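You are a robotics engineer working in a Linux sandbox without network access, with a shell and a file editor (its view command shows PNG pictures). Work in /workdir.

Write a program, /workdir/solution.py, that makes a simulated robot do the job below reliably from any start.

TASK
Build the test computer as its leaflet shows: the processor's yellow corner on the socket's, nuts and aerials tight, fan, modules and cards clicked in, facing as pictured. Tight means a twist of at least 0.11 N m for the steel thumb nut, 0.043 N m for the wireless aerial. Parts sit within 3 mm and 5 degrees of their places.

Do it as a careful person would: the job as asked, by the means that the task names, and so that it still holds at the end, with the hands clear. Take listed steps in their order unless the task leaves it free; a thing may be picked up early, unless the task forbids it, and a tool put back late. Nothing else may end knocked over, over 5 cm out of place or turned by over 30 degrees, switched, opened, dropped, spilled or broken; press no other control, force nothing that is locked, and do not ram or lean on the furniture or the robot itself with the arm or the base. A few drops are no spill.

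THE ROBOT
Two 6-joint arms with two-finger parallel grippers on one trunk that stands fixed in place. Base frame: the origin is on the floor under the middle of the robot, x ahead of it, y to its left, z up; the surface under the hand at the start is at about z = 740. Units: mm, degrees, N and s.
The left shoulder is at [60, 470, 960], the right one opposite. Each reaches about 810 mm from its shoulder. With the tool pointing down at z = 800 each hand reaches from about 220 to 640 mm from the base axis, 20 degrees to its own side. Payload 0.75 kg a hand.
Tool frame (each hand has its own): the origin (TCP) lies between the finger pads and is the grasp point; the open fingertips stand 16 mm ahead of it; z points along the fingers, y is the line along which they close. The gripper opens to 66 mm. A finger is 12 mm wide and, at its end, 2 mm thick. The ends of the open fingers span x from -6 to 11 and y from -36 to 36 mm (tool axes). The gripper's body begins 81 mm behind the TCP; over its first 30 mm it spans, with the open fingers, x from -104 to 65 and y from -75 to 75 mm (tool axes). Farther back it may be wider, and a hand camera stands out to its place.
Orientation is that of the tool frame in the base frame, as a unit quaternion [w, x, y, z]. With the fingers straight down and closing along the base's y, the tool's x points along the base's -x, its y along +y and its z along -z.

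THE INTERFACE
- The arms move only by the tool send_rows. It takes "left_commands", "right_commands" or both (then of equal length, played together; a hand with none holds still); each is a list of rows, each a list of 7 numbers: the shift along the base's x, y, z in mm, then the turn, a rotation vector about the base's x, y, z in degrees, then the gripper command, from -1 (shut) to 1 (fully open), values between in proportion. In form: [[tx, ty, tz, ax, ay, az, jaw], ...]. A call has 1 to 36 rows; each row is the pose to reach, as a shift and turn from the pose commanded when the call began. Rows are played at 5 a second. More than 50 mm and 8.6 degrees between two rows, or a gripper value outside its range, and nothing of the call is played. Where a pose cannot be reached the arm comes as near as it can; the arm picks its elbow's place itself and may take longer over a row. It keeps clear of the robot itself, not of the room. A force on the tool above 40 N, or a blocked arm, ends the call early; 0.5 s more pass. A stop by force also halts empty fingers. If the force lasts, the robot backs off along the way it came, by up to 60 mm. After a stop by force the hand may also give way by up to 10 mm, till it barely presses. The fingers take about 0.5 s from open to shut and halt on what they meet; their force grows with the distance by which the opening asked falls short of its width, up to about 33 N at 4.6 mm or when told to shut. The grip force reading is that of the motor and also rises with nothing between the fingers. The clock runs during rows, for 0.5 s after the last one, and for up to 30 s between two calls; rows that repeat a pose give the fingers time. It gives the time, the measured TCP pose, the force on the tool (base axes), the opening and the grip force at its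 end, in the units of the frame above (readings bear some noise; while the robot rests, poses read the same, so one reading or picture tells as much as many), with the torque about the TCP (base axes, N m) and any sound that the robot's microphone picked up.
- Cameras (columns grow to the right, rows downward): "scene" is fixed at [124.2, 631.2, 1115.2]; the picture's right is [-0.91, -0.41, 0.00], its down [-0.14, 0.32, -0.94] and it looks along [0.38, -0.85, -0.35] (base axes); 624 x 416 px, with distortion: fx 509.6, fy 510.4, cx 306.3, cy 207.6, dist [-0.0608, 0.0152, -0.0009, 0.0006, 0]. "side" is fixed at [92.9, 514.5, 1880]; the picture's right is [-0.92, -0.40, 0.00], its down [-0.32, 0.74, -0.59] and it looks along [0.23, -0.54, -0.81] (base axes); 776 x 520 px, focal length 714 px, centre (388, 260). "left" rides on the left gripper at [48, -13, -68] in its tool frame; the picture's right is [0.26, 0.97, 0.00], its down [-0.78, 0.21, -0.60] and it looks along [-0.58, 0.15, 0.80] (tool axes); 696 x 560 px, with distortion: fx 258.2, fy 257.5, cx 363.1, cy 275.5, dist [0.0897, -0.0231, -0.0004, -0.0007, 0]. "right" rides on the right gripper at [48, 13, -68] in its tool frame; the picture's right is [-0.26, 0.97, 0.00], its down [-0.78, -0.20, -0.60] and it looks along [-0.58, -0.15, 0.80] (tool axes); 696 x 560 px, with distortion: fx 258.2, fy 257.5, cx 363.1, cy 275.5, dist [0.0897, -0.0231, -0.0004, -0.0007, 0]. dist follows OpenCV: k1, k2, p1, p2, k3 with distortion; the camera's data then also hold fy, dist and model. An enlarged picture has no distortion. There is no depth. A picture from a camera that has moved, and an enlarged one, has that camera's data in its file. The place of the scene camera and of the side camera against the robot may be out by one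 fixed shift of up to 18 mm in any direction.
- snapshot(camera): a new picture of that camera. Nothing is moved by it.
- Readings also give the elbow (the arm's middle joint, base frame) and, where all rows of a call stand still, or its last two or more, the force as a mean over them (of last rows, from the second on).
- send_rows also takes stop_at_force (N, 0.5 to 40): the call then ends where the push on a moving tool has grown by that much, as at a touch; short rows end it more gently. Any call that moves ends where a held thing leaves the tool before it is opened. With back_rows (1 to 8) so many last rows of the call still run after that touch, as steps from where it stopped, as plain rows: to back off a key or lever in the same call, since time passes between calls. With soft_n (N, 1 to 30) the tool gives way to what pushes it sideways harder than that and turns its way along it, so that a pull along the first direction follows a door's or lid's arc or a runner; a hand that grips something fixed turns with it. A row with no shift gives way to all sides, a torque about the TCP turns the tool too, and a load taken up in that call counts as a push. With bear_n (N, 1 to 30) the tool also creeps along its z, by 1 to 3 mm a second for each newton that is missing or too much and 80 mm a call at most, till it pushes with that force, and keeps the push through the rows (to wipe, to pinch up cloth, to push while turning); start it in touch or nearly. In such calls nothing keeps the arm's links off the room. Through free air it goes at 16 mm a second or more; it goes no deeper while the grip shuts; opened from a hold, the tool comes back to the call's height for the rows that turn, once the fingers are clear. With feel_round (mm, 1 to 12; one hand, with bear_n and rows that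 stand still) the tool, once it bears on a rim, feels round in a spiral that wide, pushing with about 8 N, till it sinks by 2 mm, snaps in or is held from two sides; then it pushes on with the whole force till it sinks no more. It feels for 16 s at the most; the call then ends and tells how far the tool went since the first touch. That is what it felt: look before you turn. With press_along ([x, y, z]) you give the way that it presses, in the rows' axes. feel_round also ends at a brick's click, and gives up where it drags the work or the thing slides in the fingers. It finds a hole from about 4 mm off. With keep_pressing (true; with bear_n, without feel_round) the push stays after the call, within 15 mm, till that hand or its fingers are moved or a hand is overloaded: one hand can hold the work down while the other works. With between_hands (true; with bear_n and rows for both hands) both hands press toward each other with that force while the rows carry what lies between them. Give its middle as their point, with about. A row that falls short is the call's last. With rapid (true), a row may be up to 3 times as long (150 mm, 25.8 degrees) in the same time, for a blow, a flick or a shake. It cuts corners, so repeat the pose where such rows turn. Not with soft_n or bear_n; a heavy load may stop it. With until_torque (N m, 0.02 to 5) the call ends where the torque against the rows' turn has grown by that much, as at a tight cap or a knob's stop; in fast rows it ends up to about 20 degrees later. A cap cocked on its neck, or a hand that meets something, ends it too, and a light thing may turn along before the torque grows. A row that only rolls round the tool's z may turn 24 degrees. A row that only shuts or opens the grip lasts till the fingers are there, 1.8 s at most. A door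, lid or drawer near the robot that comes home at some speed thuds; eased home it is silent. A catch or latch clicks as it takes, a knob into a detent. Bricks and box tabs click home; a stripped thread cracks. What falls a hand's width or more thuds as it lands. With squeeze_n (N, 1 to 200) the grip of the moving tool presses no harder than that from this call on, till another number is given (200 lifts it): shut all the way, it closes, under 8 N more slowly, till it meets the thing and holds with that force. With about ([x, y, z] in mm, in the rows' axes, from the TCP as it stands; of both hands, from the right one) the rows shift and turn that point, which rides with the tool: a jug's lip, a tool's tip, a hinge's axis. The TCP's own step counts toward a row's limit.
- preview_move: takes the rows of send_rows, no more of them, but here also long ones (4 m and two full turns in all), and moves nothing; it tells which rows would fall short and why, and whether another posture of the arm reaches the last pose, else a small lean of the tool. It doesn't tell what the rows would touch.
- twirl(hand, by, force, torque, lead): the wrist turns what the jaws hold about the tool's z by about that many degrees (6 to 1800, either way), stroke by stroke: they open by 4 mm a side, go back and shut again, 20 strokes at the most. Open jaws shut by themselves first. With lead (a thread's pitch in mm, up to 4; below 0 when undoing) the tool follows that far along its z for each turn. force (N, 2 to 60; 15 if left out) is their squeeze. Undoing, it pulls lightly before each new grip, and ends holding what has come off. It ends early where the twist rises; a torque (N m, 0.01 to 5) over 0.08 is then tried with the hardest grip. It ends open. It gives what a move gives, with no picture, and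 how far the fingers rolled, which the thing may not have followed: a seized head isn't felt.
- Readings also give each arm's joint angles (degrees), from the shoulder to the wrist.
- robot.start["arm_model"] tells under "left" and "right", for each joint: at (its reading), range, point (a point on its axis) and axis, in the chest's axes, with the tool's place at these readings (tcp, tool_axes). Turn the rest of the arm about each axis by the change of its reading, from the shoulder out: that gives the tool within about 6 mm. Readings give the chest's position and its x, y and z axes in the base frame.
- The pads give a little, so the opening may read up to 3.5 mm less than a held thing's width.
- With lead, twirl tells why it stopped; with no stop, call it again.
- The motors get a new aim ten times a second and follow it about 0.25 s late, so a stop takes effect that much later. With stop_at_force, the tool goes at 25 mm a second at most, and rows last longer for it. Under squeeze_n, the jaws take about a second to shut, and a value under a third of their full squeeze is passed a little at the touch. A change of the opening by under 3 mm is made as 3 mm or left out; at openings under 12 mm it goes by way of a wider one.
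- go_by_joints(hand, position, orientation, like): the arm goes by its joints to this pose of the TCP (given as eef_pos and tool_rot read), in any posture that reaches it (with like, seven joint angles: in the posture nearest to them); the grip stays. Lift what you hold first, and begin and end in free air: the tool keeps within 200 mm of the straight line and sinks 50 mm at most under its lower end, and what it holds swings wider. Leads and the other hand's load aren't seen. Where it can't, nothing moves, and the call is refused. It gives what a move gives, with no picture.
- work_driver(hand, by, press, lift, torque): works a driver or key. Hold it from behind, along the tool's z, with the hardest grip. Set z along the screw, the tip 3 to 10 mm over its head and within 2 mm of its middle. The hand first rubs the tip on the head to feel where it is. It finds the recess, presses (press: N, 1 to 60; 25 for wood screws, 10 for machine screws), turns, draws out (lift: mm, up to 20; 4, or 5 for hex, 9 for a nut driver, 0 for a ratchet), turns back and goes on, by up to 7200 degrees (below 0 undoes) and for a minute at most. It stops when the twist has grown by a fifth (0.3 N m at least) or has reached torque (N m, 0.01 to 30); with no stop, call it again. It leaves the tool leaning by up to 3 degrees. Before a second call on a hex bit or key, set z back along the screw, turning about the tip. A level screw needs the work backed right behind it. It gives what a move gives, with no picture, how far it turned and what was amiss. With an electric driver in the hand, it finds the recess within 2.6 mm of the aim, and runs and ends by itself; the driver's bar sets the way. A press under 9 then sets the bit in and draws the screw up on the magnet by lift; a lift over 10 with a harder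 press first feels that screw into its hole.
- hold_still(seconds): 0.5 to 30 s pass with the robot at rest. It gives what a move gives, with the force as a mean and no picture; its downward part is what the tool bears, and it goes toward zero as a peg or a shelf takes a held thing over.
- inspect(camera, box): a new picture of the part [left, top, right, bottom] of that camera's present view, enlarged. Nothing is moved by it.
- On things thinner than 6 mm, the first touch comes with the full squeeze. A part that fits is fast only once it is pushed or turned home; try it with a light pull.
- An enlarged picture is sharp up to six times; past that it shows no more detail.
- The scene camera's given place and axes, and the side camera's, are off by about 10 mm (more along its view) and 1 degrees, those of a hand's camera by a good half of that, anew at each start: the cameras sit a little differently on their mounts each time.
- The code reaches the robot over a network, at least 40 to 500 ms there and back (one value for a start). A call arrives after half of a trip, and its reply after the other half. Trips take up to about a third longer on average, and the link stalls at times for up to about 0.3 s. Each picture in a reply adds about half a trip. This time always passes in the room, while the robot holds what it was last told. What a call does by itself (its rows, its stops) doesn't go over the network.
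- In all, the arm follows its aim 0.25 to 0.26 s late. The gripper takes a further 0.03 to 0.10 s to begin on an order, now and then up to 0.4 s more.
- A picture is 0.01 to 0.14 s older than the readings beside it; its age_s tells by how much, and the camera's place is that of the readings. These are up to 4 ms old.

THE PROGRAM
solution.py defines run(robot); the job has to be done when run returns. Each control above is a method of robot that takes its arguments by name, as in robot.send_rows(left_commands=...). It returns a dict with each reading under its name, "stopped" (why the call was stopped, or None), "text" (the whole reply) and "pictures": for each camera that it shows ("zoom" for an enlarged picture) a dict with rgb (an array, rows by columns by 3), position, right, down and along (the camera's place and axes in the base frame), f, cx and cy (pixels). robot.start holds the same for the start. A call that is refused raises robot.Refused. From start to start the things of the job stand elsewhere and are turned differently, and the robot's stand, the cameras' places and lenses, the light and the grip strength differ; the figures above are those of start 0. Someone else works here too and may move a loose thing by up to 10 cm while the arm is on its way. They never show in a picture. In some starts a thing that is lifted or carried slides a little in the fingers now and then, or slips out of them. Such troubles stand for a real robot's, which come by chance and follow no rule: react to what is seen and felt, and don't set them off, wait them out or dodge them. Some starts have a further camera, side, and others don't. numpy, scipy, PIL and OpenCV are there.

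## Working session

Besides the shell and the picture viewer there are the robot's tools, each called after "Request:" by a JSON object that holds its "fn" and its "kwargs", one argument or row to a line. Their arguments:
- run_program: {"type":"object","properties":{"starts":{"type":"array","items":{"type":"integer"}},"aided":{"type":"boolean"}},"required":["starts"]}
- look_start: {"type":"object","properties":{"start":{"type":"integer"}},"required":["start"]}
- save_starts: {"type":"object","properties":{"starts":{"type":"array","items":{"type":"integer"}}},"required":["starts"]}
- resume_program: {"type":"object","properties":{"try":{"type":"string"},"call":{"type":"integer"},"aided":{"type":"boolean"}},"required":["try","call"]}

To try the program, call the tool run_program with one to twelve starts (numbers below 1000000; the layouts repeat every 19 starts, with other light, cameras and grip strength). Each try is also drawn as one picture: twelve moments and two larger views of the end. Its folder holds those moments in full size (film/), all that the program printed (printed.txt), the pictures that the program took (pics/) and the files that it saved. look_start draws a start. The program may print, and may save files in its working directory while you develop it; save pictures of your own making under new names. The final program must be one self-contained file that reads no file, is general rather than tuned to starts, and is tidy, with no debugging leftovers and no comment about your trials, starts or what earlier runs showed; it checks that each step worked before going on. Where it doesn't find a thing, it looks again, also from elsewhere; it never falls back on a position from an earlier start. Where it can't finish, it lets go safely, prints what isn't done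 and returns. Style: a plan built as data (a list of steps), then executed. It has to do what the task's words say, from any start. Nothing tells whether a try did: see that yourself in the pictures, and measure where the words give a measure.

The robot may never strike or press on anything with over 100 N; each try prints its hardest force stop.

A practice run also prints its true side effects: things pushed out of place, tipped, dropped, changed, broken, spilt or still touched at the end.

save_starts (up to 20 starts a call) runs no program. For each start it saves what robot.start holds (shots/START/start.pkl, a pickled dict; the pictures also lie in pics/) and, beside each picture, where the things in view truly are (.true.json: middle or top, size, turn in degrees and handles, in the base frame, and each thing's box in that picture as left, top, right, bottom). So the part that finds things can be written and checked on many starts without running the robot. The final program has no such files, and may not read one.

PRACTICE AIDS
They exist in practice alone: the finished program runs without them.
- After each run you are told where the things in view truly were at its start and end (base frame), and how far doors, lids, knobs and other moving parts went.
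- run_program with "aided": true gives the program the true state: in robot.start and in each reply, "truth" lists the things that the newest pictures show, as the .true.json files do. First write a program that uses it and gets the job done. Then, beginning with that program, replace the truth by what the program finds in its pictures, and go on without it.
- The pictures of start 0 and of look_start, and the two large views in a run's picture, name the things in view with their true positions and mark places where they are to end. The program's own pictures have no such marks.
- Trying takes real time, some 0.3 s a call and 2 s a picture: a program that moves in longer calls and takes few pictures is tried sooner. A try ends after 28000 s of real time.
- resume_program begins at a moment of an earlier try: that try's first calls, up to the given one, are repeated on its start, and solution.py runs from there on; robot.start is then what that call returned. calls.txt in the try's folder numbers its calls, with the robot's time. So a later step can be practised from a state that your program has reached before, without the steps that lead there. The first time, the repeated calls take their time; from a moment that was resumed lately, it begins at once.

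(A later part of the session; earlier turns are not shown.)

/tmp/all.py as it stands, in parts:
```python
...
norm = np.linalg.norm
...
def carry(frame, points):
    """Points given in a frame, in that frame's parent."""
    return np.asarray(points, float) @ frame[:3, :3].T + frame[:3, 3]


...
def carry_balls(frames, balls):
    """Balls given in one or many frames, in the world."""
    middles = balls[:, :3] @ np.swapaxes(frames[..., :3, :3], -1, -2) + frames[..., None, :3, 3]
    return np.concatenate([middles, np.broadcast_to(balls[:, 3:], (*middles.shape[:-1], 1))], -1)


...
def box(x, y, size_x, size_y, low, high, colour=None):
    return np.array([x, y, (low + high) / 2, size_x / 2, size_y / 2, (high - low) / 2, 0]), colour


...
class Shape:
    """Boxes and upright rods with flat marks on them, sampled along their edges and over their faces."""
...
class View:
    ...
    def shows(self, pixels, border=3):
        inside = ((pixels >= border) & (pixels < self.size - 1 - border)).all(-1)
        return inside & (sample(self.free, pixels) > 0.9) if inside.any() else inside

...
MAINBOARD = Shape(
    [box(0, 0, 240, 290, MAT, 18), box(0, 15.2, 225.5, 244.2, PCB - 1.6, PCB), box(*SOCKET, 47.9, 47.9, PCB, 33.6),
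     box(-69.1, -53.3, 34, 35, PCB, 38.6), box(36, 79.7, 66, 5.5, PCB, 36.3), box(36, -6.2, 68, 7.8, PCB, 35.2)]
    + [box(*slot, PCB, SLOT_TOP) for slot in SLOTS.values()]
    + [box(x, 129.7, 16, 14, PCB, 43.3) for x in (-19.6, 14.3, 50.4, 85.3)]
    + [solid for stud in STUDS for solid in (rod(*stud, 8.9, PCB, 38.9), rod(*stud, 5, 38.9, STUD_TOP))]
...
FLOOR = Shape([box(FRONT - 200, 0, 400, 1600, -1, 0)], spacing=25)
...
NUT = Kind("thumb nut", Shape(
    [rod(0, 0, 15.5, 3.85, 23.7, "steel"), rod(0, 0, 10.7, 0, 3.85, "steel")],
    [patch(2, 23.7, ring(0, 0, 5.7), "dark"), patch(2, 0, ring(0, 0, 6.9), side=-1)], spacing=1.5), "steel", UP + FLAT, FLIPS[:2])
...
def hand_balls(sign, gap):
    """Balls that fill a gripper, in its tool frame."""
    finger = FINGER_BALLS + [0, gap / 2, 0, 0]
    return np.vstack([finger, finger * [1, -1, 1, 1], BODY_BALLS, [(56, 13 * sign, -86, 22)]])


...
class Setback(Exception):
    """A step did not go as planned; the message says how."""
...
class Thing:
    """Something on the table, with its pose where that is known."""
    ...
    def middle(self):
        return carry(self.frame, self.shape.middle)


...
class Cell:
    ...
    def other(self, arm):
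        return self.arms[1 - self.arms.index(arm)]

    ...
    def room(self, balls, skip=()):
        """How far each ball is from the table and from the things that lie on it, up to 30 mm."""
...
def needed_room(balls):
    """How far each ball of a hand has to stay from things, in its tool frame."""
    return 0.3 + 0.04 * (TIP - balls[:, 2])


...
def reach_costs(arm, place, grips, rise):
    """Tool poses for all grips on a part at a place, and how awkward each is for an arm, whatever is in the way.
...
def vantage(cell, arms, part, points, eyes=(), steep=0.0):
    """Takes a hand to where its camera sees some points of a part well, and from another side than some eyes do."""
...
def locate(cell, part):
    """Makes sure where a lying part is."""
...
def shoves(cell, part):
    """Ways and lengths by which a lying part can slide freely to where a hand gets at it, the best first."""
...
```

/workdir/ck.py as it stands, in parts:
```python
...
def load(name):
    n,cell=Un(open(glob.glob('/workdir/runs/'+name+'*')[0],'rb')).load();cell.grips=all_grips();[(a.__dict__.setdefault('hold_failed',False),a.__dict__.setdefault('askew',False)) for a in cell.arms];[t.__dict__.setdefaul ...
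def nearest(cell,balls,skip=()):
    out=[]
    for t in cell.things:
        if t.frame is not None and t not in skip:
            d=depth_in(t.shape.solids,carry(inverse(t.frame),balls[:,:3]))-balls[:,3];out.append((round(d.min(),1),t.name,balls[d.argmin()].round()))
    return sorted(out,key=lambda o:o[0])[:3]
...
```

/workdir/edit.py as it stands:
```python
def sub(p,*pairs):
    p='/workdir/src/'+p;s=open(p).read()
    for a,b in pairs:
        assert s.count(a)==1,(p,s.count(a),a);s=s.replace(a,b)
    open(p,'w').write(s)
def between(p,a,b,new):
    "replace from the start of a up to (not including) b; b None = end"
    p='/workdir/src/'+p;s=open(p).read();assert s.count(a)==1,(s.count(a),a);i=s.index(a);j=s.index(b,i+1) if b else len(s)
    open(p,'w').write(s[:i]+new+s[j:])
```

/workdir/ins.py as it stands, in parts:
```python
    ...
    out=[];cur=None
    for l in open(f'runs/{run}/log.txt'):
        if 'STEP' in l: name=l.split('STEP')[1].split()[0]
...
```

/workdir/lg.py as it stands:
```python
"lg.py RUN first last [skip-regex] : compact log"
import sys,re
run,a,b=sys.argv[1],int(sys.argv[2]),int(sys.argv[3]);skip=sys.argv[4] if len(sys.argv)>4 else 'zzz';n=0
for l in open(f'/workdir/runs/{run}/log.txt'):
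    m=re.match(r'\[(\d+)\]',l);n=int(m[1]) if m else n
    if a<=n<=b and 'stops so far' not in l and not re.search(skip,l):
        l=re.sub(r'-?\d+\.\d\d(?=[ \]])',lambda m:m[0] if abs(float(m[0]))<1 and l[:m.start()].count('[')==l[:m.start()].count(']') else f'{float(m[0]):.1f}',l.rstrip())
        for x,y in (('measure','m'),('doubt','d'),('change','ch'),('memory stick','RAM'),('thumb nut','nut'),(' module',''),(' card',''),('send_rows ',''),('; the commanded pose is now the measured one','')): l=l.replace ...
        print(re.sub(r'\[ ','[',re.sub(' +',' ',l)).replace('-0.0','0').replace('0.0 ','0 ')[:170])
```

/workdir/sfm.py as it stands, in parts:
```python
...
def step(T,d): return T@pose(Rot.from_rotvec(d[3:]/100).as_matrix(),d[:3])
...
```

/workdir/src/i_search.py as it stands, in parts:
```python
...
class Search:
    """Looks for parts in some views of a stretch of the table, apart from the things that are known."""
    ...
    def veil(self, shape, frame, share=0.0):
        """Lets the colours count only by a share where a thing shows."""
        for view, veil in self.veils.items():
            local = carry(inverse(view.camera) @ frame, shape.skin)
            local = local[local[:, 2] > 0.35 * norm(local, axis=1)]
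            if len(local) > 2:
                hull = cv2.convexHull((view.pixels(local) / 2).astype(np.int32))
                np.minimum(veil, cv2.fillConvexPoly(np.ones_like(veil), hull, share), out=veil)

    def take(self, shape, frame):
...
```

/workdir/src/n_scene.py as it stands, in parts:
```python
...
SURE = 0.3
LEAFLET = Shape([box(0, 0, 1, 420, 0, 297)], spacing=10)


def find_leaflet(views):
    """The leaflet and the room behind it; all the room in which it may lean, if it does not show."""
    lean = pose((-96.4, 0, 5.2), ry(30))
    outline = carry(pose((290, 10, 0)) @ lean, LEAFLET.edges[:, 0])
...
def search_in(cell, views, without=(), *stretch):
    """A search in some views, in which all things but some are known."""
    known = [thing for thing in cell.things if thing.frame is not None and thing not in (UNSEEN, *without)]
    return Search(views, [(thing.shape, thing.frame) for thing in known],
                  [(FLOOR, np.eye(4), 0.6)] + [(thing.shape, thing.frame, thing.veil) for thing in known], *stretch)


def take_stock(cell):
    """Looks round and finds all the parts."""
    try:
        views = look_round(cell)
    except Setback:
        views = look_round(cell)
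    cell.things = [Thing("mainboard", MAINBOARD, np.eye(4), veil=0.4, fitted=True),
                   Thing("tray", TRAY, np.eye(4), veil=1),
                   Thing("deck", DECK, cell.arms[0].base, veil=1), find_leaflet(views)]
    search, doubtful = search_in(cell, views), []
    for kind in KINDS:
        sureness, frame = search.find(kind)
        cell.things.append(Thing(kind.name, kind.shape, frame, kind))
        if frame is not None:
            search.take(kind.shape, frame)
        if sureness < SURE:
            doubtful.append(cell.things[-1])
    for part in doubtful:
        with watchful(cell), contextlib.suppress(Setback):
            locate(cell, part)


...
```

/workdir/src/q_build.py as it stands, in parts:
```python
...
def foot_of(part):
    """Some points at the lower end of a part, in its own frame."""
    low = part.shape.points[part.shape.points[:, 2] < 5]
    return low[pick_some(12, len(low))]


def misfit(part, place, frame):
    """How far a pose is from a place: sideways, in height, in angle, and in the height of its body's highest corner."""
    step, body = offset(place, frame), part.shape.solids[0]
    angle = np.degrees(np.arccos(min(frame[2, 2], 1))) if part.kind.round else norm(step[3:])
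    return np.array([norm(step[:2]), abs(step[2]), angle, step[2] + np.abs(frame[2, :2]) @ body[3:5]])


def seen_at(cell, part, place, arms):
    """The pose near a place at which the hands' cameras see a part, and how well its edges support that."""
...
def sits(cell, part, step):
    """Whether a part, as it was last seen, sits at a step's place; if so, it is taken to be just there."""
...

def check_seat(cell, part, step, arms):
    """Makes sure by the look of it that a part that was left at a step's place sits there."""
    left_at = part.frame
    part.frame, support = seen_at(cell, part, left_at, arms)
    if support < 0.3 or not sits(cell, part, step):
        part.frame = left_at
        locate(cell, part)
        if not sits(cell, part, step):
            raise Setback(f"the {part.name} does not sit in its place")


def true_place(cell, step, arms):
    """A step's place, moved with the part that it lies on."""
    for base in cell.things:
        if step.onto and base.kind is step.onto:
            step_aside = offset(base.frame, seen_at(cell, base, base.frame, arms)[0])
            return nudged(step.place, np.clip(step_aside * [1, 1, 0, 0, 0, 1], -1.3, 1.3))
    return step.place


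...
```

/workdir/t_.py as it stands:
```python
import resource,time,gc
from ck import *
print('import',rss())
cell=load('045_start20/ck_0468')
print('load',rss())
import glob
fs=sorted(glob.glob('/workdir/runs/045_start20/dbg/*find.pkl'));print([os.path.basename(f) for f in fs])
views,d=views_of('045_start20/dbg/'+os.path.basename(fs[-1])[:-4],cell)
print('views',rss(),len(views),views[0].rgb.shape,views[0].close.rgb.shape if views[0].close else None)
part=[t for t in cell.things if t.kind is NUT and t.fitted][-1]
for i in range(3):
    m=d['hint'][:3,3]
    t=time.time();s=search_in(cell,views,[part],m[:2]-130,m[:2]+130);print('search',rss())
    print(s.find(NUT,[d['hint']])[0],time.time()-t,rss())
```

```bash
cd /workdir && ls runs/045_start38/pics | sed -n 1,20p; ls runs/045_start38/pics | wc -l; ./py - <<'E'
from PIL import Image
import glob
fs=sorted(glob.glob('runs/045_start38/pics/*_left.png')+glob.glob('runs/045_start38/pics/*_right.png'))
print(fs[:14])
ims=[Image.open(f) for f in (fs[4],fs[6])]
o=Image.new('RGB',(1392,560));[o.paste(im,(696*i,0)) for i,im in enumerate(ims)];o.save('/tmp/a.png')
E
```

```text
000_left.json
000_left.png
000_right.json
000_right.png
000_scene.json
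000_scene.png
000_side.json
000_side.png
008_left.json
008_left.png
010_left.json
010_left.png
013_left.json
013_left.png
017_left.json
017_left.png
019_left.json
019_left.png
022_left.json
022_left.png
968
['runs/045_start38/pics/000_left.png', 'runs/045_start38/pics/000_right.png', 'runs/045_start38/pics/008_left.png', 'runs/045_start38/pics/010_left.png', 'runs/045_start38/pics/013_left.png', 'runs/045_start38/pics/017_left.png', 'runs/045_start38/pics/019_left.png', 'runs/045_start38/pics/022_left.png', 'runs/045_start38/pics/024_left.png', 'runs/045_start38/pics/027_left.png', 'runs/045_start38/pics/030_left.png', 'runs/045_start38/pics/032_left.png', 'runs/045_start38/pics/035_left.png', 'runs/045_start38/pics/037_left.png']
```

View /tmp/a.png

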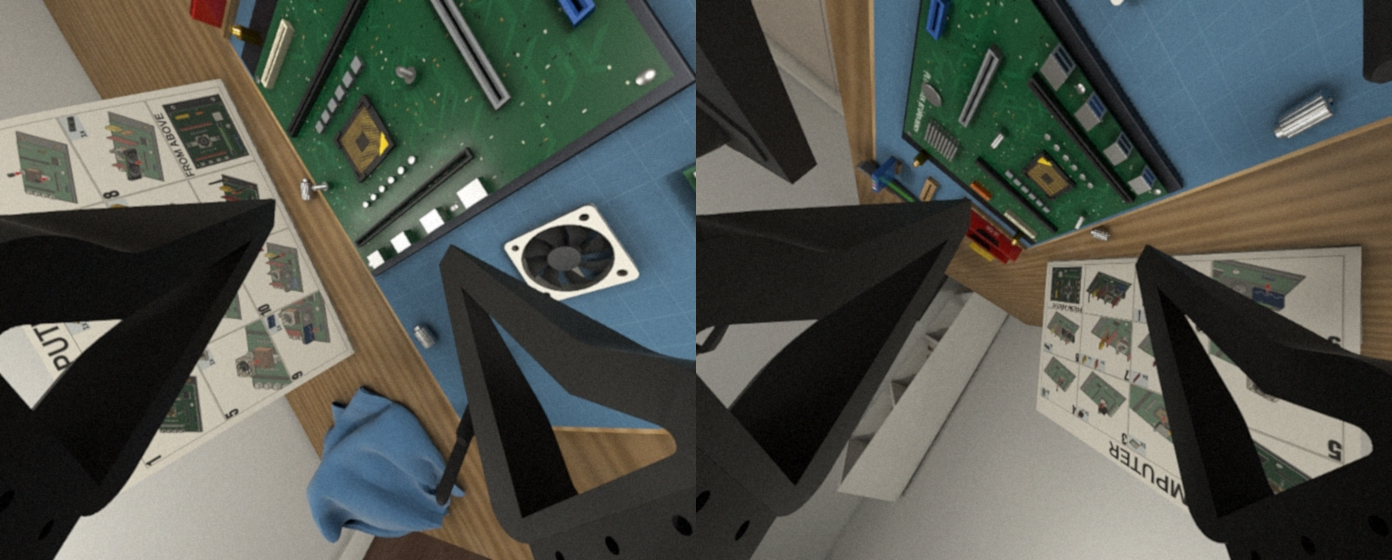

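```bash
cd /workdir && grep -H -B3 -A3 "left the tool\|slipped from" runs/0[34]*/log.txt | cut -c1-200 | grep -v "^--" | sed 's/runs\///; s/\/log.txt//' | head -120; cat tsearch.py | head -30
```

```text
037_start0-[239]   measure processor sup 0.73 gap 33.9 change [-0.32  0.29  0.72  0.4  -0.38  0.22] doubt [0.7]
037_start0-[239]   plan processor right set in 0.0s 0.3
037_start0-[239]   set_in right tilt 0.5
037_start0:[240]    >> send_rows stopped in row 15 (right hand): the held thing left the tool; the commanded pose is now the measured one
037_start0:[241]   stopped the left arm was stopped in row 15 (right hand): the held thing left the tool; the commanded pose is now the measured one
037_start0:!! processor into its socket: the left arm was stopped in row 15 (right hand): the held thing left the tool; the commanded pose is now the measured one
037_start0:!! processor into its socket: the processor has slipped from the right hand
037_start0-[283]   find processor 0.67 [  15.97 -398.81    1.75] tilt 0.3 moved 1.5 3 twins [0.67 0.55 0.55 0.54]
037_start0-[283]   plan processor right set in 0.0s 2.4
037_start0-[291]   land 4 calls [ 0.75 -0.01 -0.7   0.08  0.18  0.4 ]
037_start0-[296]   plan processor right set in 0.0s 0.6
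037_start0-[296]   set_in right tilt 0.4000000000000057
037_start0-[303]   measure processor sup 0.58 gap 34.8 change [ 0.78 -0.51  1.51  0.01 -2.56 -0.15] doubt [0.15, 0.15]
037_start0:[308]    >> send_rows stopped in row 5 (right hand): the held thing left the tool; the commanded pose is now the measured one
037_start0:[309]   stopped the right arm was stopped in row 5 (right hand): the held thing left the tool; the commanded pose is now the measured one
037_start0:!! processor into its socket: the right arm was stopped in row 5 (right hand): the held thing left the tool; the commanded pose is now the measured one
037_start0:!! processor into its socket: the processor has slipped from the right hand
037_start0-[314] STEP 1 heat sink onto the studs sim 554s
037_start0-[320]   find heat sink 0.44 [-140.77  288.66   27.5 ] tilt 0.5 moved 1.1 180 twins [0.44 0.29]
037_start0-[320]   plan heat sink right set in 0.0s 5.7
037_start0-[1074]    >> send_rows stops so far: 1, the hardest at 46 N
037_start0-[1074]   shut right gap 52.6 force 33.1
037_start0-[1074]   take yellow module right tilt 41 open 66 sup 0.53 refit [ 0.83 -0.56  0.02 -0.31  0.16  0.07] gap 52.6/54.0 miss [ 0.2  -0.49  0.67  0.02 -0.22 -0.08]
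037_start0:[1075]    >> send_rows stops so far: 1, the hardest at 46 N / stopped in row 6 (right hand): the held thing left the tool; the commanded pose is now the measured one
037_start0-[1076]    >> go_by_joints stops so far: 1, the hardest at 46 N
037_start0:[1076]   stopped the right arm was stopped in row 6 (right hand): the held thing left the tool; the commanded pose is now the measured one
037_start0:!! yellow module clicked in: the right arm was stopped in row 6 (right hand): the held thing left the tool; the commanded pose is now the measured one
037_start0:!! yellow module clicked in: the yellow module has slipped from the right hand
037_start0-[1077]    >> send_rows stops so far: 1, the hardest at 46 N
037_start0-[1078]    >> send_rows stops so far: 1, the hardest at 46 N
037_start0-[1079]    >> send_rows stops so far: 1, the hardest at 46 N
037_start0-[1420]   plan sound card right set in 0.0s 1.3
037_start0-[1420]   set_in right tilt 1.3000000000000114
037_start0-[1421]    >> send_rows stops so far: 1, the hardest at 46 N
037_start0:[1422]    >> send_rows stops so far: 1, the hardest at 46 N / stopped in row 30 (right hand): the held thing left the tool; the commanded pose is now the measured one
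037_start0-[1423]    >> go_by_joints stops so far: 1, the hardest at 46 N
037_start0:[1423]   stopped the right arm was stopped in row 30 (right hand): the held thing left the tool; the commanded pose is now the measured one
037_start0:!! sound card clicked in: the right arm was stopped in row 30 (right hand): the held thing left the tool; the commanded pose is now the measured one
037_start0:!! sound card clicked in: the sound card has slipped from the right hand
037_start0-[1424]    >> send_rows stops so far: 1, the hardest at 46 N
037_start0-[1425]    >> send_rows stops so far: 1, the hardest at 46 N
037_start0-[1427]    >> send_rows stops so far: 1, the hardest at 46 N
038_start0-[304]   take graphics card right tilt 17 open 66 sup 0.81 refit [ 0.54  0.03  0.25 -0.26  0.14  0.03] gap 57.4/58.0 miss [ 0.82 -0.06  0.15  0.07 -0.14 -0.18]
038_start0-[306]   measure graphics card sup 0.73 gap 57.4 change [-0.45  0.16  0.19 -0.25 -0.07 -0.02] doubt [0.7]
038_start0-[306]   plan graphics card right hand over 0.4s 7.2 R:hand over L:set in
038_start0:[308]    >> send_rows stopped in row 6 (right hand): the held thing left the tool; the commanded pose is now the measured one
038_start0:[309]   stopped the right arm was stopped in row 6 (right hand): the held thing left the tool; the commanded pose is now the measured one
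038_start0:!! graphics card clicked in: the right arm was stopped in row 6 (right hand): the held thing left the tool; the commanded pose is now the measured one
038_start0:!! graphics card clicked in: the graphics card has slipped from the right hand
038_start0-[315]   find graphics card 0.58 [-104.09 -356.62   18.72] tilt 77.9 moved 14.0 1 twins [0.58 0.32 0.48 0.38]
038_start0-[315]   plan graphics card right hand over 0.4s 13.1 R:hand over L:set in
038_start0-[322]   land 4 calls [-0.8   0.21 -0.03  0.01  0.12 -0.04]
041_start42-[1292]   land 4 calls [-0.11 -0.62  0.4  -0.03 -0.06  0.1 ]
041_start42-[1293]   shut right gap 57.5 force 29.7
041_start42-[1293]   take graphics card right tilt 0 open 66 sup 0.69 refit [ 0.07 -0.29  0.61 -1.69 -0.17 -0.04] gap 57.5/58.0 miss [ 0.04 -0.92  0.48 -0.26 -0.16 -0.02]
041_start42:[1294]    >> send_rows stopped in row 6 (right hand): the held thing left the tool; the commanded pose is now the measured one
041_start42:[1295]   stopped the right arm was stopped in row 6 (right hand): the held thing left the tool; the commanded pose is now the measured one
041_start42:!! graphics card clicked in: the right arm was stopped in row 6 (right hand): the held thing left the tool; the commanded pose is now the measured one
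041_start42:!! graphics card clicked in: the graphics card has slipped from the right hand
041_start42-[1301]   find graphics card 0.40 [ -20.01 -390.01    9.72] tilt 88.5 moved 21.4 2 twins [0.4  0.16 0.26 0.24]
041_start42-[1301]   plan graphics card right hand over 0.5s 13.1 R:hand over L:set in
041_start42-[1309]   land 4 calls [ 0.41 -0.23 -0.02  0.03 -0.04 -0.11]
043_start53-[198]   take orange module right tilt 3 open 57 sup 0.78 refit [-0.07 -0.59  0.32 -2.22  0.4  -0.05] gap 44.8/46.0 miss [ 0.2   0.38  0.29 -0.07  0.08  0.08]
043_start53-[201]   measure orange module sup 0.71 gap 44.8 change [-0.3   0.21  0.1  -1.65  3.71  0.44] doubt [0.7]
043_start53-[201]   plan orange module right hand over 0.5s 14.8 R:hand over L:hand over R:set in
043_start53:!! orange module clicked in: the orange module has slipped from the right hand
043_start53-[209]   find orange module 0.12 [-71.89  12.79  51.72] tilt 17.6 moved 57.0 163 twins [0.12 0.09]
043_start53-[243]   coarse orange module 0.12
043_start53-[249]   find orange module 0.11 [   0.23 -339.81   16.89] tilt 93.4 moved 122.4 129 twins [0.11 0.09]
043_start53-!! orange module clicked in: the orange module is not where it was
043_start53-[429]   find orange module 0.11 [  46.8  -580.71   16.41] tilt 7.8 moved 104.1 164 twins [0.11 0.09]
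043_start53-[463]   coarse orange module 0.11
043_start53:[464]    >> send_rows heard: thud / stopped in row 7 (right hand): the held thing left the tool; the commanded pose is now the measured one
043_start53:[465]   stopped the right arm was stopped in row 7 (right hand): the held thing left the tool; the commanded pose is now the measured one
043_start53:!! orange module clicked in: the right arm was stopped in row 7 (right hand): the held thing left the tool; the commanded pose is now the measured one
043_start53-[471]   find orange module 0.41 [   5.26 -375.51    3.5 ] tilt 90.2 moved 101.9 91 twins [0.41 0.32]
043_start53-[477]   find orange module 0.55 [   5.57 -375.95    3.43] tilt 90.4 moved 0.5 2 twins [0.55 0.43]
043_start53-[477]   plan orange module right hand over 0.6s 19.6 R:hand over L:hand over R:set in
044_start22-[240]   land 4 calls [ 0.45 -0.08  0.05 -0.17 -0.08  0.15]
044_start22-[241]   shut left gap 14.6 force 27.7
044_start22-[241]   take thumb nut left tilt 25 open 22 sup 0.68 refit [ 0.09 -0.09  0.69 -0.03  0.24  0.75] gap 14.6/15.5 miss [ 0.41  0.41  0.11 -0.05 -0.09  0.12]
044_start22:[242]    >> send_rows stopped in row 7 (left hand): the held thing left the tool; the commanded pose is now the measured one
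044_start22:[243]   stopped the left arm was stopped in row 7 (left hand): the held thing left the tool; the commanded pose is now the measured one
044_start22:!! near thumb nut tight: the left arm was stopped in row 7 (left hand): the held thing left the tool; the commanded pose is now the measured one
044_start22:!! near thumb nut tight: the thumb nut has slipped from the left hand
044_start22-[252]   find thumb nut 0.39 [ 21.1  370.56   6.87] tilt 91.3 moved 23.5 64 twins [0.39 0.25]
044_start22-[261]   find thumb nut 0.45 [ 21.06 369.97   7.93] tilt 91.3 moved 1.2 1 twins [0.45 0.3 ]
044_start22-[261]   plan thumb nut left hand over 1.0s 11.1 L:hand over R:set in
044_start22-[529]   land 8 calls [-0.07 -0.73 -0.04 -0.28  0.02  0.11]
044_start22-[531]   shut left gap 23.6 force 28.2
044_start22-[531]   take thumb nut left tilt 15 open 44 sup 0.69 refit [-0.34  0.28  0.44 -1.14  0.28 -0.09] gap 23.6/23.7 miss [ 0.21 -0.39  0.31 -0.17 -0.1   0.13]
044_start22:[532]    >> send_rows stopped in row 5 (left hand): the held thing left the tool; the commanded pose is now the measured one
044_start22:[533]   stopped the left arm was stopped in row 5 (left hand): the held thing left the tool; the commanded pose is now the measured one
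044_start22:!! far thumb nut tight: the left arm was stopped in row 5 (left hand): the held thing left the tool; the commanded pose is now the measured one
044_start22:!! far thumb nut tight: the thumb nut has slipped from the left hand
044_start22-[542]   find thumb nut 0.37 [154.69 258.79   7.68] tilt 91.6 moved 22.2 58 twins [0.37 0.24]
044_start22-[551]   find thumb nut 0.44 [155.12 258.83   7.37] tilt 91.5 moved 0.5 0 twins [0.44 0.26]
044_start22-[551]   plan thumb nut left hand over 12.0s 15.4 L:hand over R:set in
from mparts import *
from l_survey import *
import time
TN={'processor':'processor','heat sink':'copper heat sink','thumb nut':'steel thumb nut','fan':'cooler fan','memory stick':'red memory stick','yellow module':'yellow power module','orange module':'orange drive module','graphics card':'graphics card','sound card':'blue sound card','aerial':'wireless aerial'}
LEAF=Shape([box(195+.7*z,10,20,430,z,z+27) for z in range(0,270,27)],spacing=25)
def load(s):
    vs=old_survey(s) if s<20 else [unpack(x) for x in pickle.load(open(sorted(glob.glob(f'runs/*_start{s}/survey.pkl'))[-1],'rb'))['views']]
    for sd in('left','right'):
        m=mat_colour([v for v in vs if v.side==sd])
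        for v in vs:
            if v.side==sd: v.mat=m;v.doubt=.15 if v.anchored else .7
    return vs
if __name__=='__main__':
  for s in map(int,sys.argv[1:]):
    vs=load(s);t0=time.time();S=Search(vs,[(MAINBOARD,np.eye(4)),(TRAY,np.eye(4))],[(MAINBOARD,np.eye(4),.4),(FLOOR,np.eye(4),.6),(LEAF,np.eye(4),.4)]);T=truth(s);out=[];ims=[]
    for k in KINDS:
        if 1:
            q,X=S.find(k);S.take(k.shape,X);c=carry(X,k.shape.middle if k is not SINK else [0,0,15])
            t=min((t for t in T if t[0]==TN[k.name]),key=lambda t:norm(t[1]-c));tilt=np.degrees(np.arccos(X[2,2]))
            bad=norm(t[1]-c)>2.5 or abs(tilt-t[3])>5
            out.append(f"{k.name[:4]} {q:.2f}"+(f" BAD d={norm(t[1]-c):.0f} tilt {tilt:.0f}/{t[3]}" if bad else ''))
            ims.append(cv2.resize(draw(nearest_views(vs,c,1)[0],[(k.shape,X)],k=3,crop=1.4),(275,220)))
    print(s,f'{time.time()-t0:.0f}s',' | '.join(out));sheet(ims,7,name=f'/tmp/s{s}.png')
```

```bash
cd /workdir && cat > /tmp/e.py <<'E'
from edit import *
sub('i_search.py',('''"""Lets the colours count only by a share where a thing shows."""''','''"""Lets the colours count only by a share where a thing shows, unless they are ruled out there."""'''),
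("""                np.minimum(veil, cv2.fillConvexPoly(np.ones_like(veil), hull, share), out=veil)
""","""                veil[(cv2.fillConvexPoly(np.zeros(veil.shape, np.uint8), hull, 1) > 0) & (veil > 0)] = share
"""))
sub('n_scene.py',("""    return Search(views, [(thing.shape, thing.frame) for thing in known],
                  [(FLOOR, np.eye(4), 0.6)] + [(thing.shape, thing.frame, thing.veil) for thing in known], *stretch)
""","""    veiled = [(shape, np.eye(4), share) for shape, share in VEILS]
    veiled += [(thing.shape, thing.frame, thing.veil) for thing in known if thing.veil < 1]
    return Search(views, [(thing.shape, thing.frame) for thing in known], veiled, *stretch)
"""),
('''Thing("mainboard", MAINBOARD, np.eye(4), veil=0.4, fitted=True)''','''Thing("mainboard", MAINBOARD, np.eye(4), veil=1, fitted=True)'''),
("""LEAFLET = Shape([box(0, 0, 1, 420, 0, 297)], spacing=10)
""","""LEAFLET = Shape([box(0, 0, 1, 420, 0, 297)], spacing=10)

# By what share colours count on the floor, on the mainboard, on its bare green, and on what stands on that.
VEILS = [(FLOOR, 0.6), (MAINBOARD, 0.4)] + [(Shape([(solid, None)], spacing=8), 0.2 if index else 0.75)
                                            for index, solid in enumerate(MAINBOARD.solids[1:])]
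"""))
E
./py /tmp/e.py; ls runs/*/survey.pkl | head -30; sed -i 's/from l_survey import \*/from n_scene import */; s/\[(MAINBOARD,np.eye(4),.4),(FLOOR,np.eye(4),.6),(LEAF,np.eye(4),.4)\]/[(a,np.eye(4),b) for a,b in VEILS]+[(LEAF,np.eye(4),.4)]/' tsearch.py; (timeout 550 ./py tsearch.py 0 1 2 3 4 5 > /tmp/o1 2>&1 &) ; timeout 550 ./py tsearch.py 6 7 9 10 11 13 > /tmp/o2 2>&1; sleep 5; cat /tmp/o1 /tmp/o2
```

```text
runs/017_start10/survey.pkl
runs/017_start11/survey.pkl
runs/017_start13/survey.pkl
runs/017_start15/survey.pkl
runs/017_start19/survey.pkl
runs/017_start4/survey.pkl
runs/017_start5/survey.pkl
runs/017_start7/survey.pkl
runs/018_start23/survey.pkl
runs/018_start24/survey.pkl
runs/018_start26/survey.pkl
runs/018_start34/survey.pkl
Traceback (most recent call last):
  File "/workdir/tsearch.py", line 15, in <module>
    vs=load(s);t0=time.time();S=Search(vs,[(MAINBOARD,np.eye(4)),(TRAY,np.eye(4))],[(a,np.eye(4),b) for a,b in VEILS]+[(LEAF,np.eye(4),.4)]);T=truth(s);out=[];ims=[]
  File "/workdir/tsearch.py", line 7, in load
    vs=old_survey(s) if s<20 else [unpack(x) for x in pickle.load(open(sorted(glob.glob(f'runs/*_start{s}/survey.pkl'))[-1],'rb'))['views']]
       ~~~~~~~~~~^^^
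  File "/workdir/dev.py", line 54, in old_survey
    f=glob.glob(f'/workdir/runs/01[78]_start{s}/survey.pkl')[0];d=pickle.load(open(f,'rb'));out=[]
      ~~~~~~~~~~~~~~~~~~~~~~~~~~~~~~~~~~~~~~~~~~~~~~~~~~~~~~^^^
IndexError: list index out of range
Traceback (most recent call last):
  File "/workdir/tsearch.py", line 15, in <module>
    vs=load(s);t0=time.time();S=Search(vs,[(MAINBOARD,np.eye(4)),(TRAY,np.eye(4))],[(a,np.eye(4),b) for a,b in VEILS]+[(LEAF,np.eye(4),.4)]);T=truth(s);out=[];ims=[]
  File "/workdir/tsearch.py", line 7, in load
    vs=old_survey(s) if s<20 else [unpack(x) for x in pickle.load(open(sorted(glob.glob(f'runs/*_start{s}/survey.pkl'))[-1],'rb'))['views']]
       ~~~~~~~~~~^^^
  File "/workdir/dev.py", line 54, in old_survey
    f=glob.glob(f'/workdir/runs/01[78]_start{s}/survey.pkl')[0];d=pickle.load(open(f,'rb'));out=[]
      ~~~~~~~~~~~~~~~~~~~~~~~~~~~~~~~~~~~~~~~~~~~~~~~~~~~~~~^^^
IndexError: list index out of range
```

```bash
cd /workdir && (timeout 560 ./py tsearch.py 4 5 7 10 11 13 > /tmp/o1 2>&1 &) ; timeout 560 ./py tsearch.py 15 19 23 24 26 34 > /tmp/o2 2>&1; sleep 10; cat /tmp/o1 /tmp/o2
```

```text
4 41s yell 0.58 | memo 0.50 | memo 0.14 BAD d=14 tilt 10/0 | soun 0.59 | heat 0.44 | oran 0.46 | grap 0.33 BAD d=3 tilt 76/70 | fan 0.67 | proc 0.52 | aeri 0.43 | aeri 0.41 | thum 0.38 | thum 0.31
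5 44s yell 0.63 | memo 0.38 | memo 0.46 | soun 0.53 | heat 0.48 | oran 0.56 | grap 0.59 | fan 0.69 | proc 0.57 | aeri 0.44 | aeri 0.44 | thum 0.45 | thum 0.39
7 42s yell 0.39 | memo 0.46 | memo 0.45 | soun 0.57 | heat 0.40 | oran 0.53 | grap 0.34 | fan 0.60 | proc 0.54 | aeri 0.47 | aeri 0.41 | thum 0.28 BAD d=5 tilt 130/90 | thum 0.37
10 40s yell 0.55 | memo 0.50 | memo 0.48 | soun 0.60 | heat 0.26 | oran 0.45 | grap 0.43 | fan 0.70 | proc 0.56 | aeri 0.45 | aeri 0.41 | thum 0.39 | thum 0.40
11 40s yell 0.45 BAD d=7 tilt 99/80 | memo 0.52 | memo 0.49 | soun 0.52 | heat 0.45 | oran 0.49 | grap 0.27 | fan 0.62 | proc 0.57 | aeri 0.40 | aeri 0.40 | thum 0.40 | thum 0.39 BAD d=4 tilt 89/90
13 40s yell 0.35 | memo 0.50 | memo 0.51 | soun 0.51 | heat 0.47 | oran 0.47 | grap 0.42 | fan 0.59 | proc 0.61 | aeri 0.41 | aeri 0.42 | thum 0.41 | thum 0.33 BAD d=4 tilt 89/90
15 42s yell 0.57 | memo 0.58 | memo 0.54 | soun 0.58 | heat 0.33 | oran 0.51 | grap 0.45 | fan 0.43 | proc 0.54 | aeri 0.38 | aeri 0.39 | thum 0.40 | thum 0.33
19 43s yell 0.67 | memo 0.59 | memo 0.58 | soun 0.63 | heat 0.39 | oran 0.33 BAD d=3 tilt 8/0 | grap 0.55 | fan 0.67 | proc 0.51 | aeri 0.51 | aeri 0.46 | thum 0.40 | thum 0.40
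23 42s yell 0.59 | memo 0.46 | memo 0.27 BAD d=2 tilt 102/108 | soun 0.47 | heat 0.48 | oran 0.48 | grap 0.22 BAD d=9 tilt 70/70 | fan 0.70 | proc 0.57 | aeri 0.45 | aeri 0.44 | thum 0.42 | thum 0.30 BAD d=62 tilt 61/90
24 43s yell 0.62 | memo 0.46 | memo 0.34 BAD d=11 tilt 98/103 | soun 0.61 | heat 0.50 | oran 0.52 | grap 0.60 | fan 0.64 | proc 0.56 | aeri 0.43 | aeri 0.43 | thum 0.41 | thum 0.32 BAD d=3 tilt 98/90
26 41s yell 0.50 | memo 0.50 | memo 0.46 | soun 0.54 | heat 0.28 | oran 0.42 | grap 0.39 | fan 0.52 | proc 0.55 | aeri 0.39 | aeri 0.38 | thum 0.29 | thum 0.37
34 42s yell 0.55 | memo 0.47 | memo 0.48 | soun 0.53 | heat 0.39 | oran 0.46 | grap 0.54 | fan 0.46 | proc 0.51 | aeri 0.38 | aeri 0.38 | thum 0.38 | thum 0.35
```

```bash
cd /workdir && sed 's/for a,b in VEILS\]/for a,b in VEILS[:2]]/; s#/tmp/s{s}.png#/tmp/old{s}.png#' tsearch.py > t_.py; (./py t_.py 4 > /tmp/o1 2>&1 &) ; ./py t_.py 23; sleep 5; cat /tmp/o1
```

```text
23 42s yell 0.59 | memo 0.46 | memo 0.27 BAD d=2 tilt 102/108 | soun 0.47 | heat 0.48 | oran 0.48 | grap 0.22 BAD d=9 tilt 70/70 | fan 0.70 | proc 0.57 | aeri 0.45 | aeri 0.44 | thum 0.42 | thum 0.30 BAD d=62 tilt 61/90
4 41s yell 0.58 | memo 0.50 | memo 0.14 BAD d=14 tilt 10/0 | soun 0.59 | heat 0.44 | oran 0.46 | grap 0.33 BAD d=3 tilt 76/70 | fan 0.67 | proc 0.52 | aeri 0.43 | aeri 0.41 | thum 0.38 | thum 0.31
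```

View /tmp/s23.png

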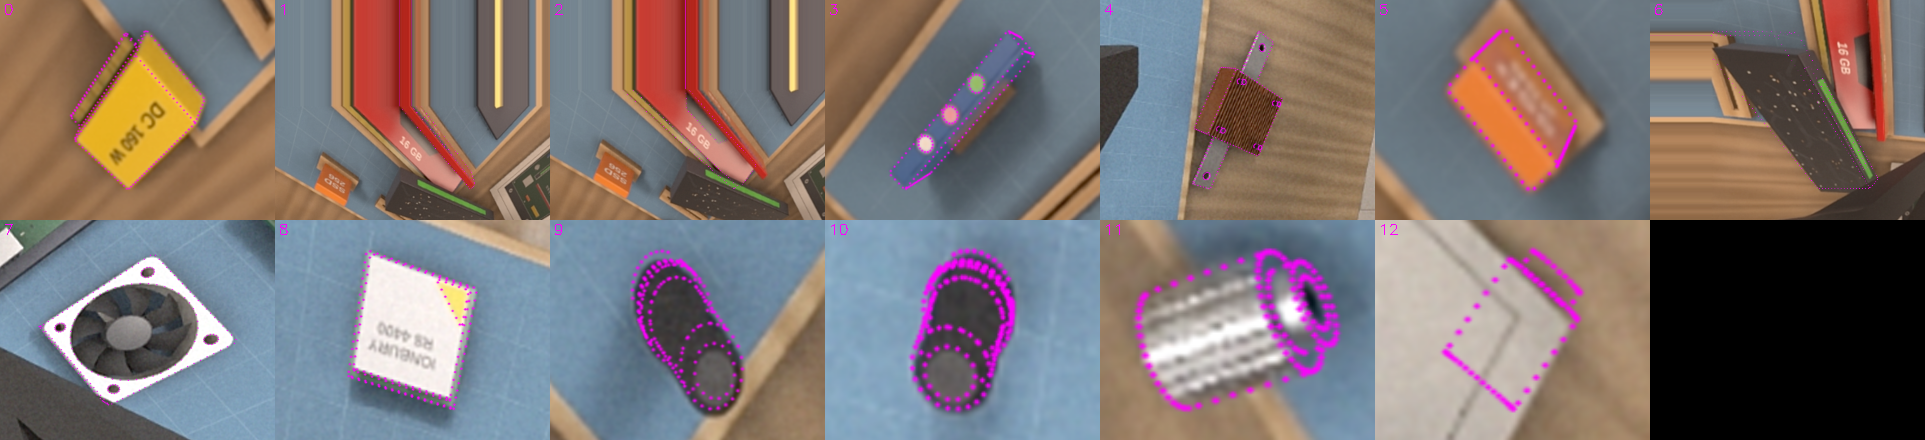

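```bash
cd /workdir && cat > /tmp/e.py <<'E'
from edit import *
sub('q_build.py',("np.array([norm(step[:2]), abs(step[2]), angle,","np.array([norm(step[:2]), max(step[2], -0.4 * step[2]), angle,"))
between('q_build.py','def check_seat(','def true_place(','''def check_seat(cell, part, step, arms):
    """Makes sure by the look of it, from the side too if need be, that a part left at a step's place sits there."""
    left_at = part.frame
    for again in (False, True):
        if again:
            eyes = [(arms[0].tool @ arms[0].eye)[:3, 3]]
            arms = arms[0], vantage(cell, [cell.other(arms[0])], part, carry(left_at, foot_of(part)), eyes, -0.5)
        part.frame, support = seen_at(cell, part, left_at, arms)
        if support > 0.3 and sits(cell, part, step):
            return
        part.frame = left_at
    locate(cell, part)
    if not sits(cell, part, step):
        raise Setback(f"the {part.name} does not sit in its place")


''')
E
./py /tmp/e.py; cat > t_.py <<'E'
from ck import *
cell=load('045_start38/ck_0534_shove')
part=[t for t in cell.things if t.kind is NUT and t.frame is not None and t.middle[0]>140][0];print(part.frame.round(2))
g=cell.grips[NUT]
for t in cell.things:
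    if t.name=='leaflet': print(t.frame.round(2))
for arm in cell.arms:
    reach,tools=reach_costs(arm,part.frame,g,20);ok=np.isfinite(reach);print(arm.side,arm.shoulder,ok.sum(),np.degrees(np.arccos(-tools[ok][:,2,2])).min() if ok.any() else None)
    W=np.broadcast_to(g.widths,ok.shape)[ok];T=tools[ok];res=[]
    for t,w in zip(T,W):
        b=hand_balls(arm.sign,w+6);s=cell.room(carry_balls(t,b),[part])-needed_room(b);res.append((s.min(),t,w,b))
    for s,t,w,b in sorted(res,key=lambda r:-r[0])[:5]: print(round(s,1),w,t[:3,2].round(2),nearest(cell,carry_balls(t,b),[part])[:2])
print([(w.round(2),l) for w,l in shoves(cell,part)[:10]])
E
./py t_.py; cat src/j_arm.py; ./py lg.py 045_start38 176 260
```

```text
[[ -0.9    0.01   0.44 143.04]
 [  0.45   0.02   0.9   80.55]
 [  0.     1.    -0.03   7.97]
 [  0.     0.     0.     1.  ]]
[[  0.85   0.17   0.5  216.3 ]
 [ -0.15   0.99  -0.08  20.57]
 [ -0.5   -0.01   0.87   5.01]
 [  0.     0.     0.     1.  ]]
left [-385.22  590.27  221.5 ] 0 None
right [-382.83 -349.08  220.1 ] 370 31.81787813326256
-7.0 15.5 [ 0.28  0.56 -0.78] [(np.float64(-5.2), 'tray', array([132.,  90.,   9.,   3.])), (np.float64(-4.6), 'mainboard', array([106.,  62.,  35.,  10.]))]
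-7.0 15.5 [ 0.28  0.56 -0.78] [(np.float64(-5.2), 'tray', array([132.,  90.,   9.,   3.])), (np.float64(-4.6), 'mainboard', array([106.,  62.,  35.,  10.]))]
-7.1 15.5 [ 0.28  0.56 -0.78] [(np.float64(-4.7), 'mainboard', array([107.,  66.,  35.,  10.])), (np.float64(-3.7), 'tray', array([134.,  94.,   9.,   3.]))]
-7.1 15.5 [ 0.28  0.56 -0.78] [(np.float64(-4.7), 'mainboard', array([107.,  66.,  35.,  10.])), (np.float64(-3.7), 'tray', array([134.,  94.,   9.,   3.]))]
-7.2 15.5 [ 0.28  0.56 -0.78] [(np.float64(-4.8), 'mainboard', array([109.,  70.,  35.,  10.])), (np.float64(-3.2), 'tray', array([134.,  96.,  12.,   3.]))]
[(array([0.45, 0.9 , 0.  ]), 70), (array([ 0.06, -1.  ,  0.  ]), 70), (array([ 0.55, -0.83,  0.  ]), 55), (array([ 0.06, -1.  ,  0.  ]), 55), (array([0.45, 0.9 , 0.  ]), 25), (array([-0.06,  1.  ,  0.  ]), 25), (array([ 0.06, -1.  ,  0.  ]), 25), (array([ 0.55, -0.83,  0.  ]), 25), (array([ 0.9 , -0.45,  0.  ]), 25), (array([1.  , 0.06, 0.  ]), 25)]
from i_search import *


# ---------------------------------------------------------------- the arms

OFFSET, HAND = 59.55, 199.74
LIMITS = np.array([(-120, 120), (-70, 68.5), (23, 158), (-165, 165), (14, 121), (-165, 165)], float)
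STIFFNESS = np.radians([60, 290, 220, 10, 37, 10])     # N m per degree
CALIBRATION_SPREAD = np.r_[[60] * 3, 1, 1, 20, [2] * 6, [0.2] * 3, [0.7] * 3, [0.15] * 3]


def chain(sign, joints):
    """The tool's pose in the robot's base frame, with a point on each joint's axis and those axes."""
    rotation, place = np.eye(3), np.array([60, -470 * sign, 960.0])
    points, axes = [], []
    for index, link in enumerate(((0, 0, 0), (OFFSET, 0, 300), (0, 0, 300), (0, 0, 0), (0, 0, 0), (0, 0, HAND))):
        axis = np.array((0, 1.0, 0) if index in (1, 2, 4) else (0, 0, sign))
        points.append(place)
        axes.append(rotation @ axis)
        rotation = rotation @ turn(axis * joints[index])
        place = place + rotation @ link
    return pose(place, rotation), np.array(points), np.array(axes)


def unchain(sign, frames):
    """Joint angles for one or many tool poses in the robot's base frame; not a number where out of reach."""
    wrist = frames[..., :3, 3] - HAND * frames[..., :3, 2] - [60, -470 * sign, 960]
    upper, span = np.hypot(OFFSET, 300), norm(wrist, axis=-1)
    span = np.where((span < upper + 300) & (span > 10), span, np.nan)
    swing, bend = np.arctan2(wrist[..., 1], wrist[..., 0]), np.arctan2(OFFSET, 300)
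    shoulder = np.arccos(wrist[..., 2] / span) - np.arccos((upper ** 2 + span ** 2 - 9e4) / (2 * upper * span)) - bend
    elbow = np.pi - np.arccos((upper ** 2 + 9e4 - span ** 2) / (600 * upper)) + bend
    cos, sin, pitch = np.cos(swing)[..., None], np.sin(swing)[..., None], (shoulder + elbow)[..., None]
    ahead, y = cos * frames[..., 0, :3] + sin * frames[..., 1, :3], cos * frames[..., 1, :3] - sin * frames[..., 0, :3]
    x = np.cos(pitch) * ahead - np.sin(pitch) * frames[..., 2, :3]
    z = np.sin(pitch) * ahead + np.cos(pitch) * frames[..., 2, :3]
    return np.degrees(np.stack([sign * swing, shoulder, elbow, sign * np.arctan2(y[..., 2], x[..., 2]),
                                np.arccos(np.clip(z[..., 2], -1, 1)), sign * np.arctan2(z[..., 1], -z[..., 0])], -1))


def torques(points, axes, place, force):
    """The joint torques (N m) that a force at a place makes."""
    return (np.cross(place - points, force) * axes).sum(1) / 1000


def weight_torques(sign, joints):
    """The torques that the arm's own weight makes."""
    tool, points, axes = chain(sign, joints)
    links = ((7.85, (points[1] + points[2]) / 2, 2), (8.83, (points[2] + points[3]) / 2, 3),
             (8.83, points[3] + 100 * tool[:3, 2], 6))
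    return sum(torques(points, axes, place, (0, 0, -weight)) * (np.arange(6) < count) for weight, place, count in links)


class Arm:
    """One arm: what it reads, what it was told, and how its readings relate to the world."""

    def __init__(self, side, reply):
        self.side, self.sign = side, 1 if side == "right" else -1
        s = self.sign
        self.mount = pose((48, 13 * s, -68), square(np.array(
            [(-0.2578 * s, 0.9662, 0), (-0.7749, -0.2066 * s, -0.5974), (-0.5772, -0.1542 * s, 0.8019)]).T))
        self.mount = nudged(self.mount, np.array([-0.4, -0.42 * s, 0.15, -0.01 * s, 0.045, -0.1 * s]))
        self.eye, self.mat = self.mount, None
        self.rough_base, self.errors, self.sightings = pose((0, 0, -TABLE)), np.zeros(21), []
        self.local = np.eye(4)      # what the last picture showed to be amiss just here
        self.held, self.in_hand, self.grip, self.width, self.jaw = None, None, None, 0.0, OPEN
        self.hold_failed = self.askew = False
        self.rest = np.array([5, -32, 118, 0, 85, 5.0])
        self.note(reply)
        self.start_afresh()

    def start_afresh(self):
        """Takes the pose that is read for the one that was asked."""
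        self.aim, self.lean, self.trim = self.read, np.zeros(6), np.zeros(6)
        self.command = chain(self.sign, self.read + self.lag(self.read, self.lean))[0]

    def note(self, reply):
        w, x, y, z = reply[self.side + "_tool_rot"]
        frame = pose(reply[self.side + "_eef_pos"], Rotation.from_quat([x, y, z, w]).as_matrix())
        self.read = unchain(self.sign, frame)
        self.gap = reply[self.side + "_finger_gap"]

    @property
    def base(self):
        return self.local @ nudged(self.rough_base, self.errors[:6])

    @property
    def shoulder(self):
        return carry(self.base, [60, -470 * self.sign, 960])

    def bend(self, read):
        """By how much the joints truly differ from their readings."""
        load = weight_torques(self.sign, read)
        return self.errors[6:12] + np.insert(self.errors[12:15], [0, 2, 3], 0) * load

    def tool_at(self, read):
        return self.base @ chain(self.sign, read + self.bend(read))[0] @ nudged(np.eye(4), self.errors[15:])

    @property
    def tool(self):
        return self.tool_at(self.read)

    def true_joints(self, frames):
        return unchain(self.sign, inverse(self.base) @ frames @ inverse(nudged(np.eye(4), self.errors[15:])))

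    def margin(self, frames):
        """How many degrees the joints stay within their limits at one or many poses."""
        joints, errors = self.true_joints(frames), self.errors[6:12]
        low, high = LIMITS[:, 0] + np.maximum(errors, 0), LIMITS[:, 1] + np.minimum(errors, 0)
        return np.nan_to_num(np.minimum(joints - low, high - joints).min(-1), nan=-99)

    def read_for(self, frame):
        joints = self.true_joints(frame)
        return joints - self.bend(joints - self.errors[6:12]) if np.isfinite(joints).all() else joints

    def lag(self, read, lean):
        """How far the command has to lead each joint, against its sag and its friction on the side it leans to."""
        load = weight_torques(self.sign, read)
        friction = np.array([0.13, 0.1 * abs(load[1]), 0.3, 0.04, 0.08, 0.04])
        return load * [0, -0.142, -0.105, -0.5, -0.37, 0] + lean * friction

    def correction(self, miss):
        """The change of the joints that makes up for a small miss, sparing those that have much friction."""
        tool, points, axes = chain(self.sign, self.read)
        slopes = np.c_[np.radians(np.cross(axes, tool[:3, 3] - points)), axes].T
        back = self.base[:3, :3].T
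        weight = slopes.T @ trust(0.2, 0.4)
        return np.linalg.solve(weight @ slopes + np.diag(np.array([0.2, 0.4, 0.2, 1, 1, 1]) ** -2.0),
                               weight @ np.r_[back @ miss[:3], back @ miss[3:]])

    def learn(self, read, apparent, information):
        """Fits the arm's errors to all sightings of the mainboard, given where it has just seemed to lie."""
        tool = inverse(apparent) @ self.tool_at(read)
        scatter = np.linalg.inv(information) + scatter_about(tool[:3, 3], 0.35, 0.06)
        self.sightings.append((read, tool, np.linalg.inv(scatter)))
        for _ in range(3 if len(self.sightings) < 4 else 1):
            belief = np.diag(CALIBRATION_SPREAD ** -2.0)
            pull = -belief @ self.errors
            for joints, seen, weight in self.sightings[:12] + self.sightings[12:][-30:]:
                slopes, miss = self._slopes(joints), offset(np.eye(4), self.tool_at(joints) @ inverse(seen))
                weight = weight / (1 + (len(self.sightings) > 3) * miss @ weight @ miss / 60)
                belief += slopes.T @ weight @ slopes
                pull -= slopes.T @ weight @ miss
            self.errors = self.errors + np.linalg.solve(belief, pull)

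    def rebase(self, change):
        """Carries what is known of the arm over into a new frame of the world."""
        self.rough_base = nudged(change @ nudged(self.rough_base, self.errors[:6]), -self.errors[:6])
        self.sightings = [(read, change @ tool, weight) for read, tool, weight in self.sightings]

    def _slopes(self, read):
        """How the tool moves, as a shift and turn about the world's origin, with each of the errors."""
        base, load = self.base, weight_torques(self.sign, read)
        tool, points, axes = chain(self.sign, read + self.bend(read))
        tool, axes = base @ tool, axes @ base[:3, :3].T

        def turning(places, about):
            return np.c_[np.radians(np.cross(places, about)), about]
        joints = turning(carry(base, points), axes)
        return np.vstack([np.eye(3, 6), turning(base[:3, 3], np.eye(3)), joints, (joints * load[:, None])[[1, 2, 4]],
                          np.c_[tool[:3, :3].T, np.zeros((3, 3))], turning(tool[:3, 3], tool[:3, :3].T)]).T

    def link_balls(self, read):
        """Balls along the upper arm and the forearm."""
        points = carry(self.base, chain(self.sign, read + self.errors[6:12])[1])
        return np.c_[np.vstack([np.linspace(points[1], points[2], 6), np.linspace(points[2], points[3], 7)[1:]]),
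                     np.full(12, 45)]
[185] find nut 0.49 [149.7 4.0 7.7] tilt 91.3 moved 0.3 85 twins [0.5 0.3]
[185] plan nut right put down 8.5s 17.5 R:put down R:set in
[191] take nut right tilt 31 open 22 sup 0.01 refit [-0.5 0.1 -0.2 -0. 0. 0.1] gap 21.8/15.5 miss [-8.2 -21.8 38.1 -0.1 0.1 0.1]
!! near nut tight: the nut is not where it was
[200] find nut 0.41 [148.3 90.7 7.7] tilt 91.0 moved 86.7 113 twins [0.4 0.3 ]
[210] find nut 0.49 [148.3 91.1 7.4] tilt 91.4 moved 0.5 0 twins [0.5 0.3]
!! near nut tight: no hand can get at the nut
[219] find nut 0.40 [103.2 226.0 18.8 ] tilt 91.4 moved 0.4 7 twins [0.4 0.2]
[225] find aerial 0.42 [45.2 265.0 63.0] tilt 0.1 moved 0.3 6 twins [0.4 0.2]
[225] plan aerial left put down 1.1s 0.7 L:put down
[234] land 4 calls [-0.2 0.7 0.9 0 0.1 0.1]
[236] shut left gap 12.4 force 32.7
[236] take aerial left tilt 10 open 34 sup 0.57 refit [0.1 -0.1 0.1 -0.1 -0.3 0. ] gap 12.4/14.0 miss [0.5 0.1 1.6 -0.1 -0.3 0.1]
[238] m aerial sup 0.52 gap 12.4 ch [-0.4 -0.5 1.3 -0.3 -0.5 0.0] d [0.7]
[238] plan aerial left put down 0.7s 0 L:put down
[240] m aerial sup 0.54 gap 12.4 ch [0.7 0.7 -0.5 0.2 0 0.0] d [0.7]
[244] press 3 0N [0.2 1.8 -0.5]
[245] press 3 0N [0.4 1.6 -0.5]
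[246] press 3 2N [0.5 1.6 -0.5]
[257] find nut 0.38 [102.3 226.0 19.1] tilt 90.7 moved 0.9 176 twins [0.4 0.2]
[257] plan nut left hand over 1.2s 13.0 L:hand over R:set in
```

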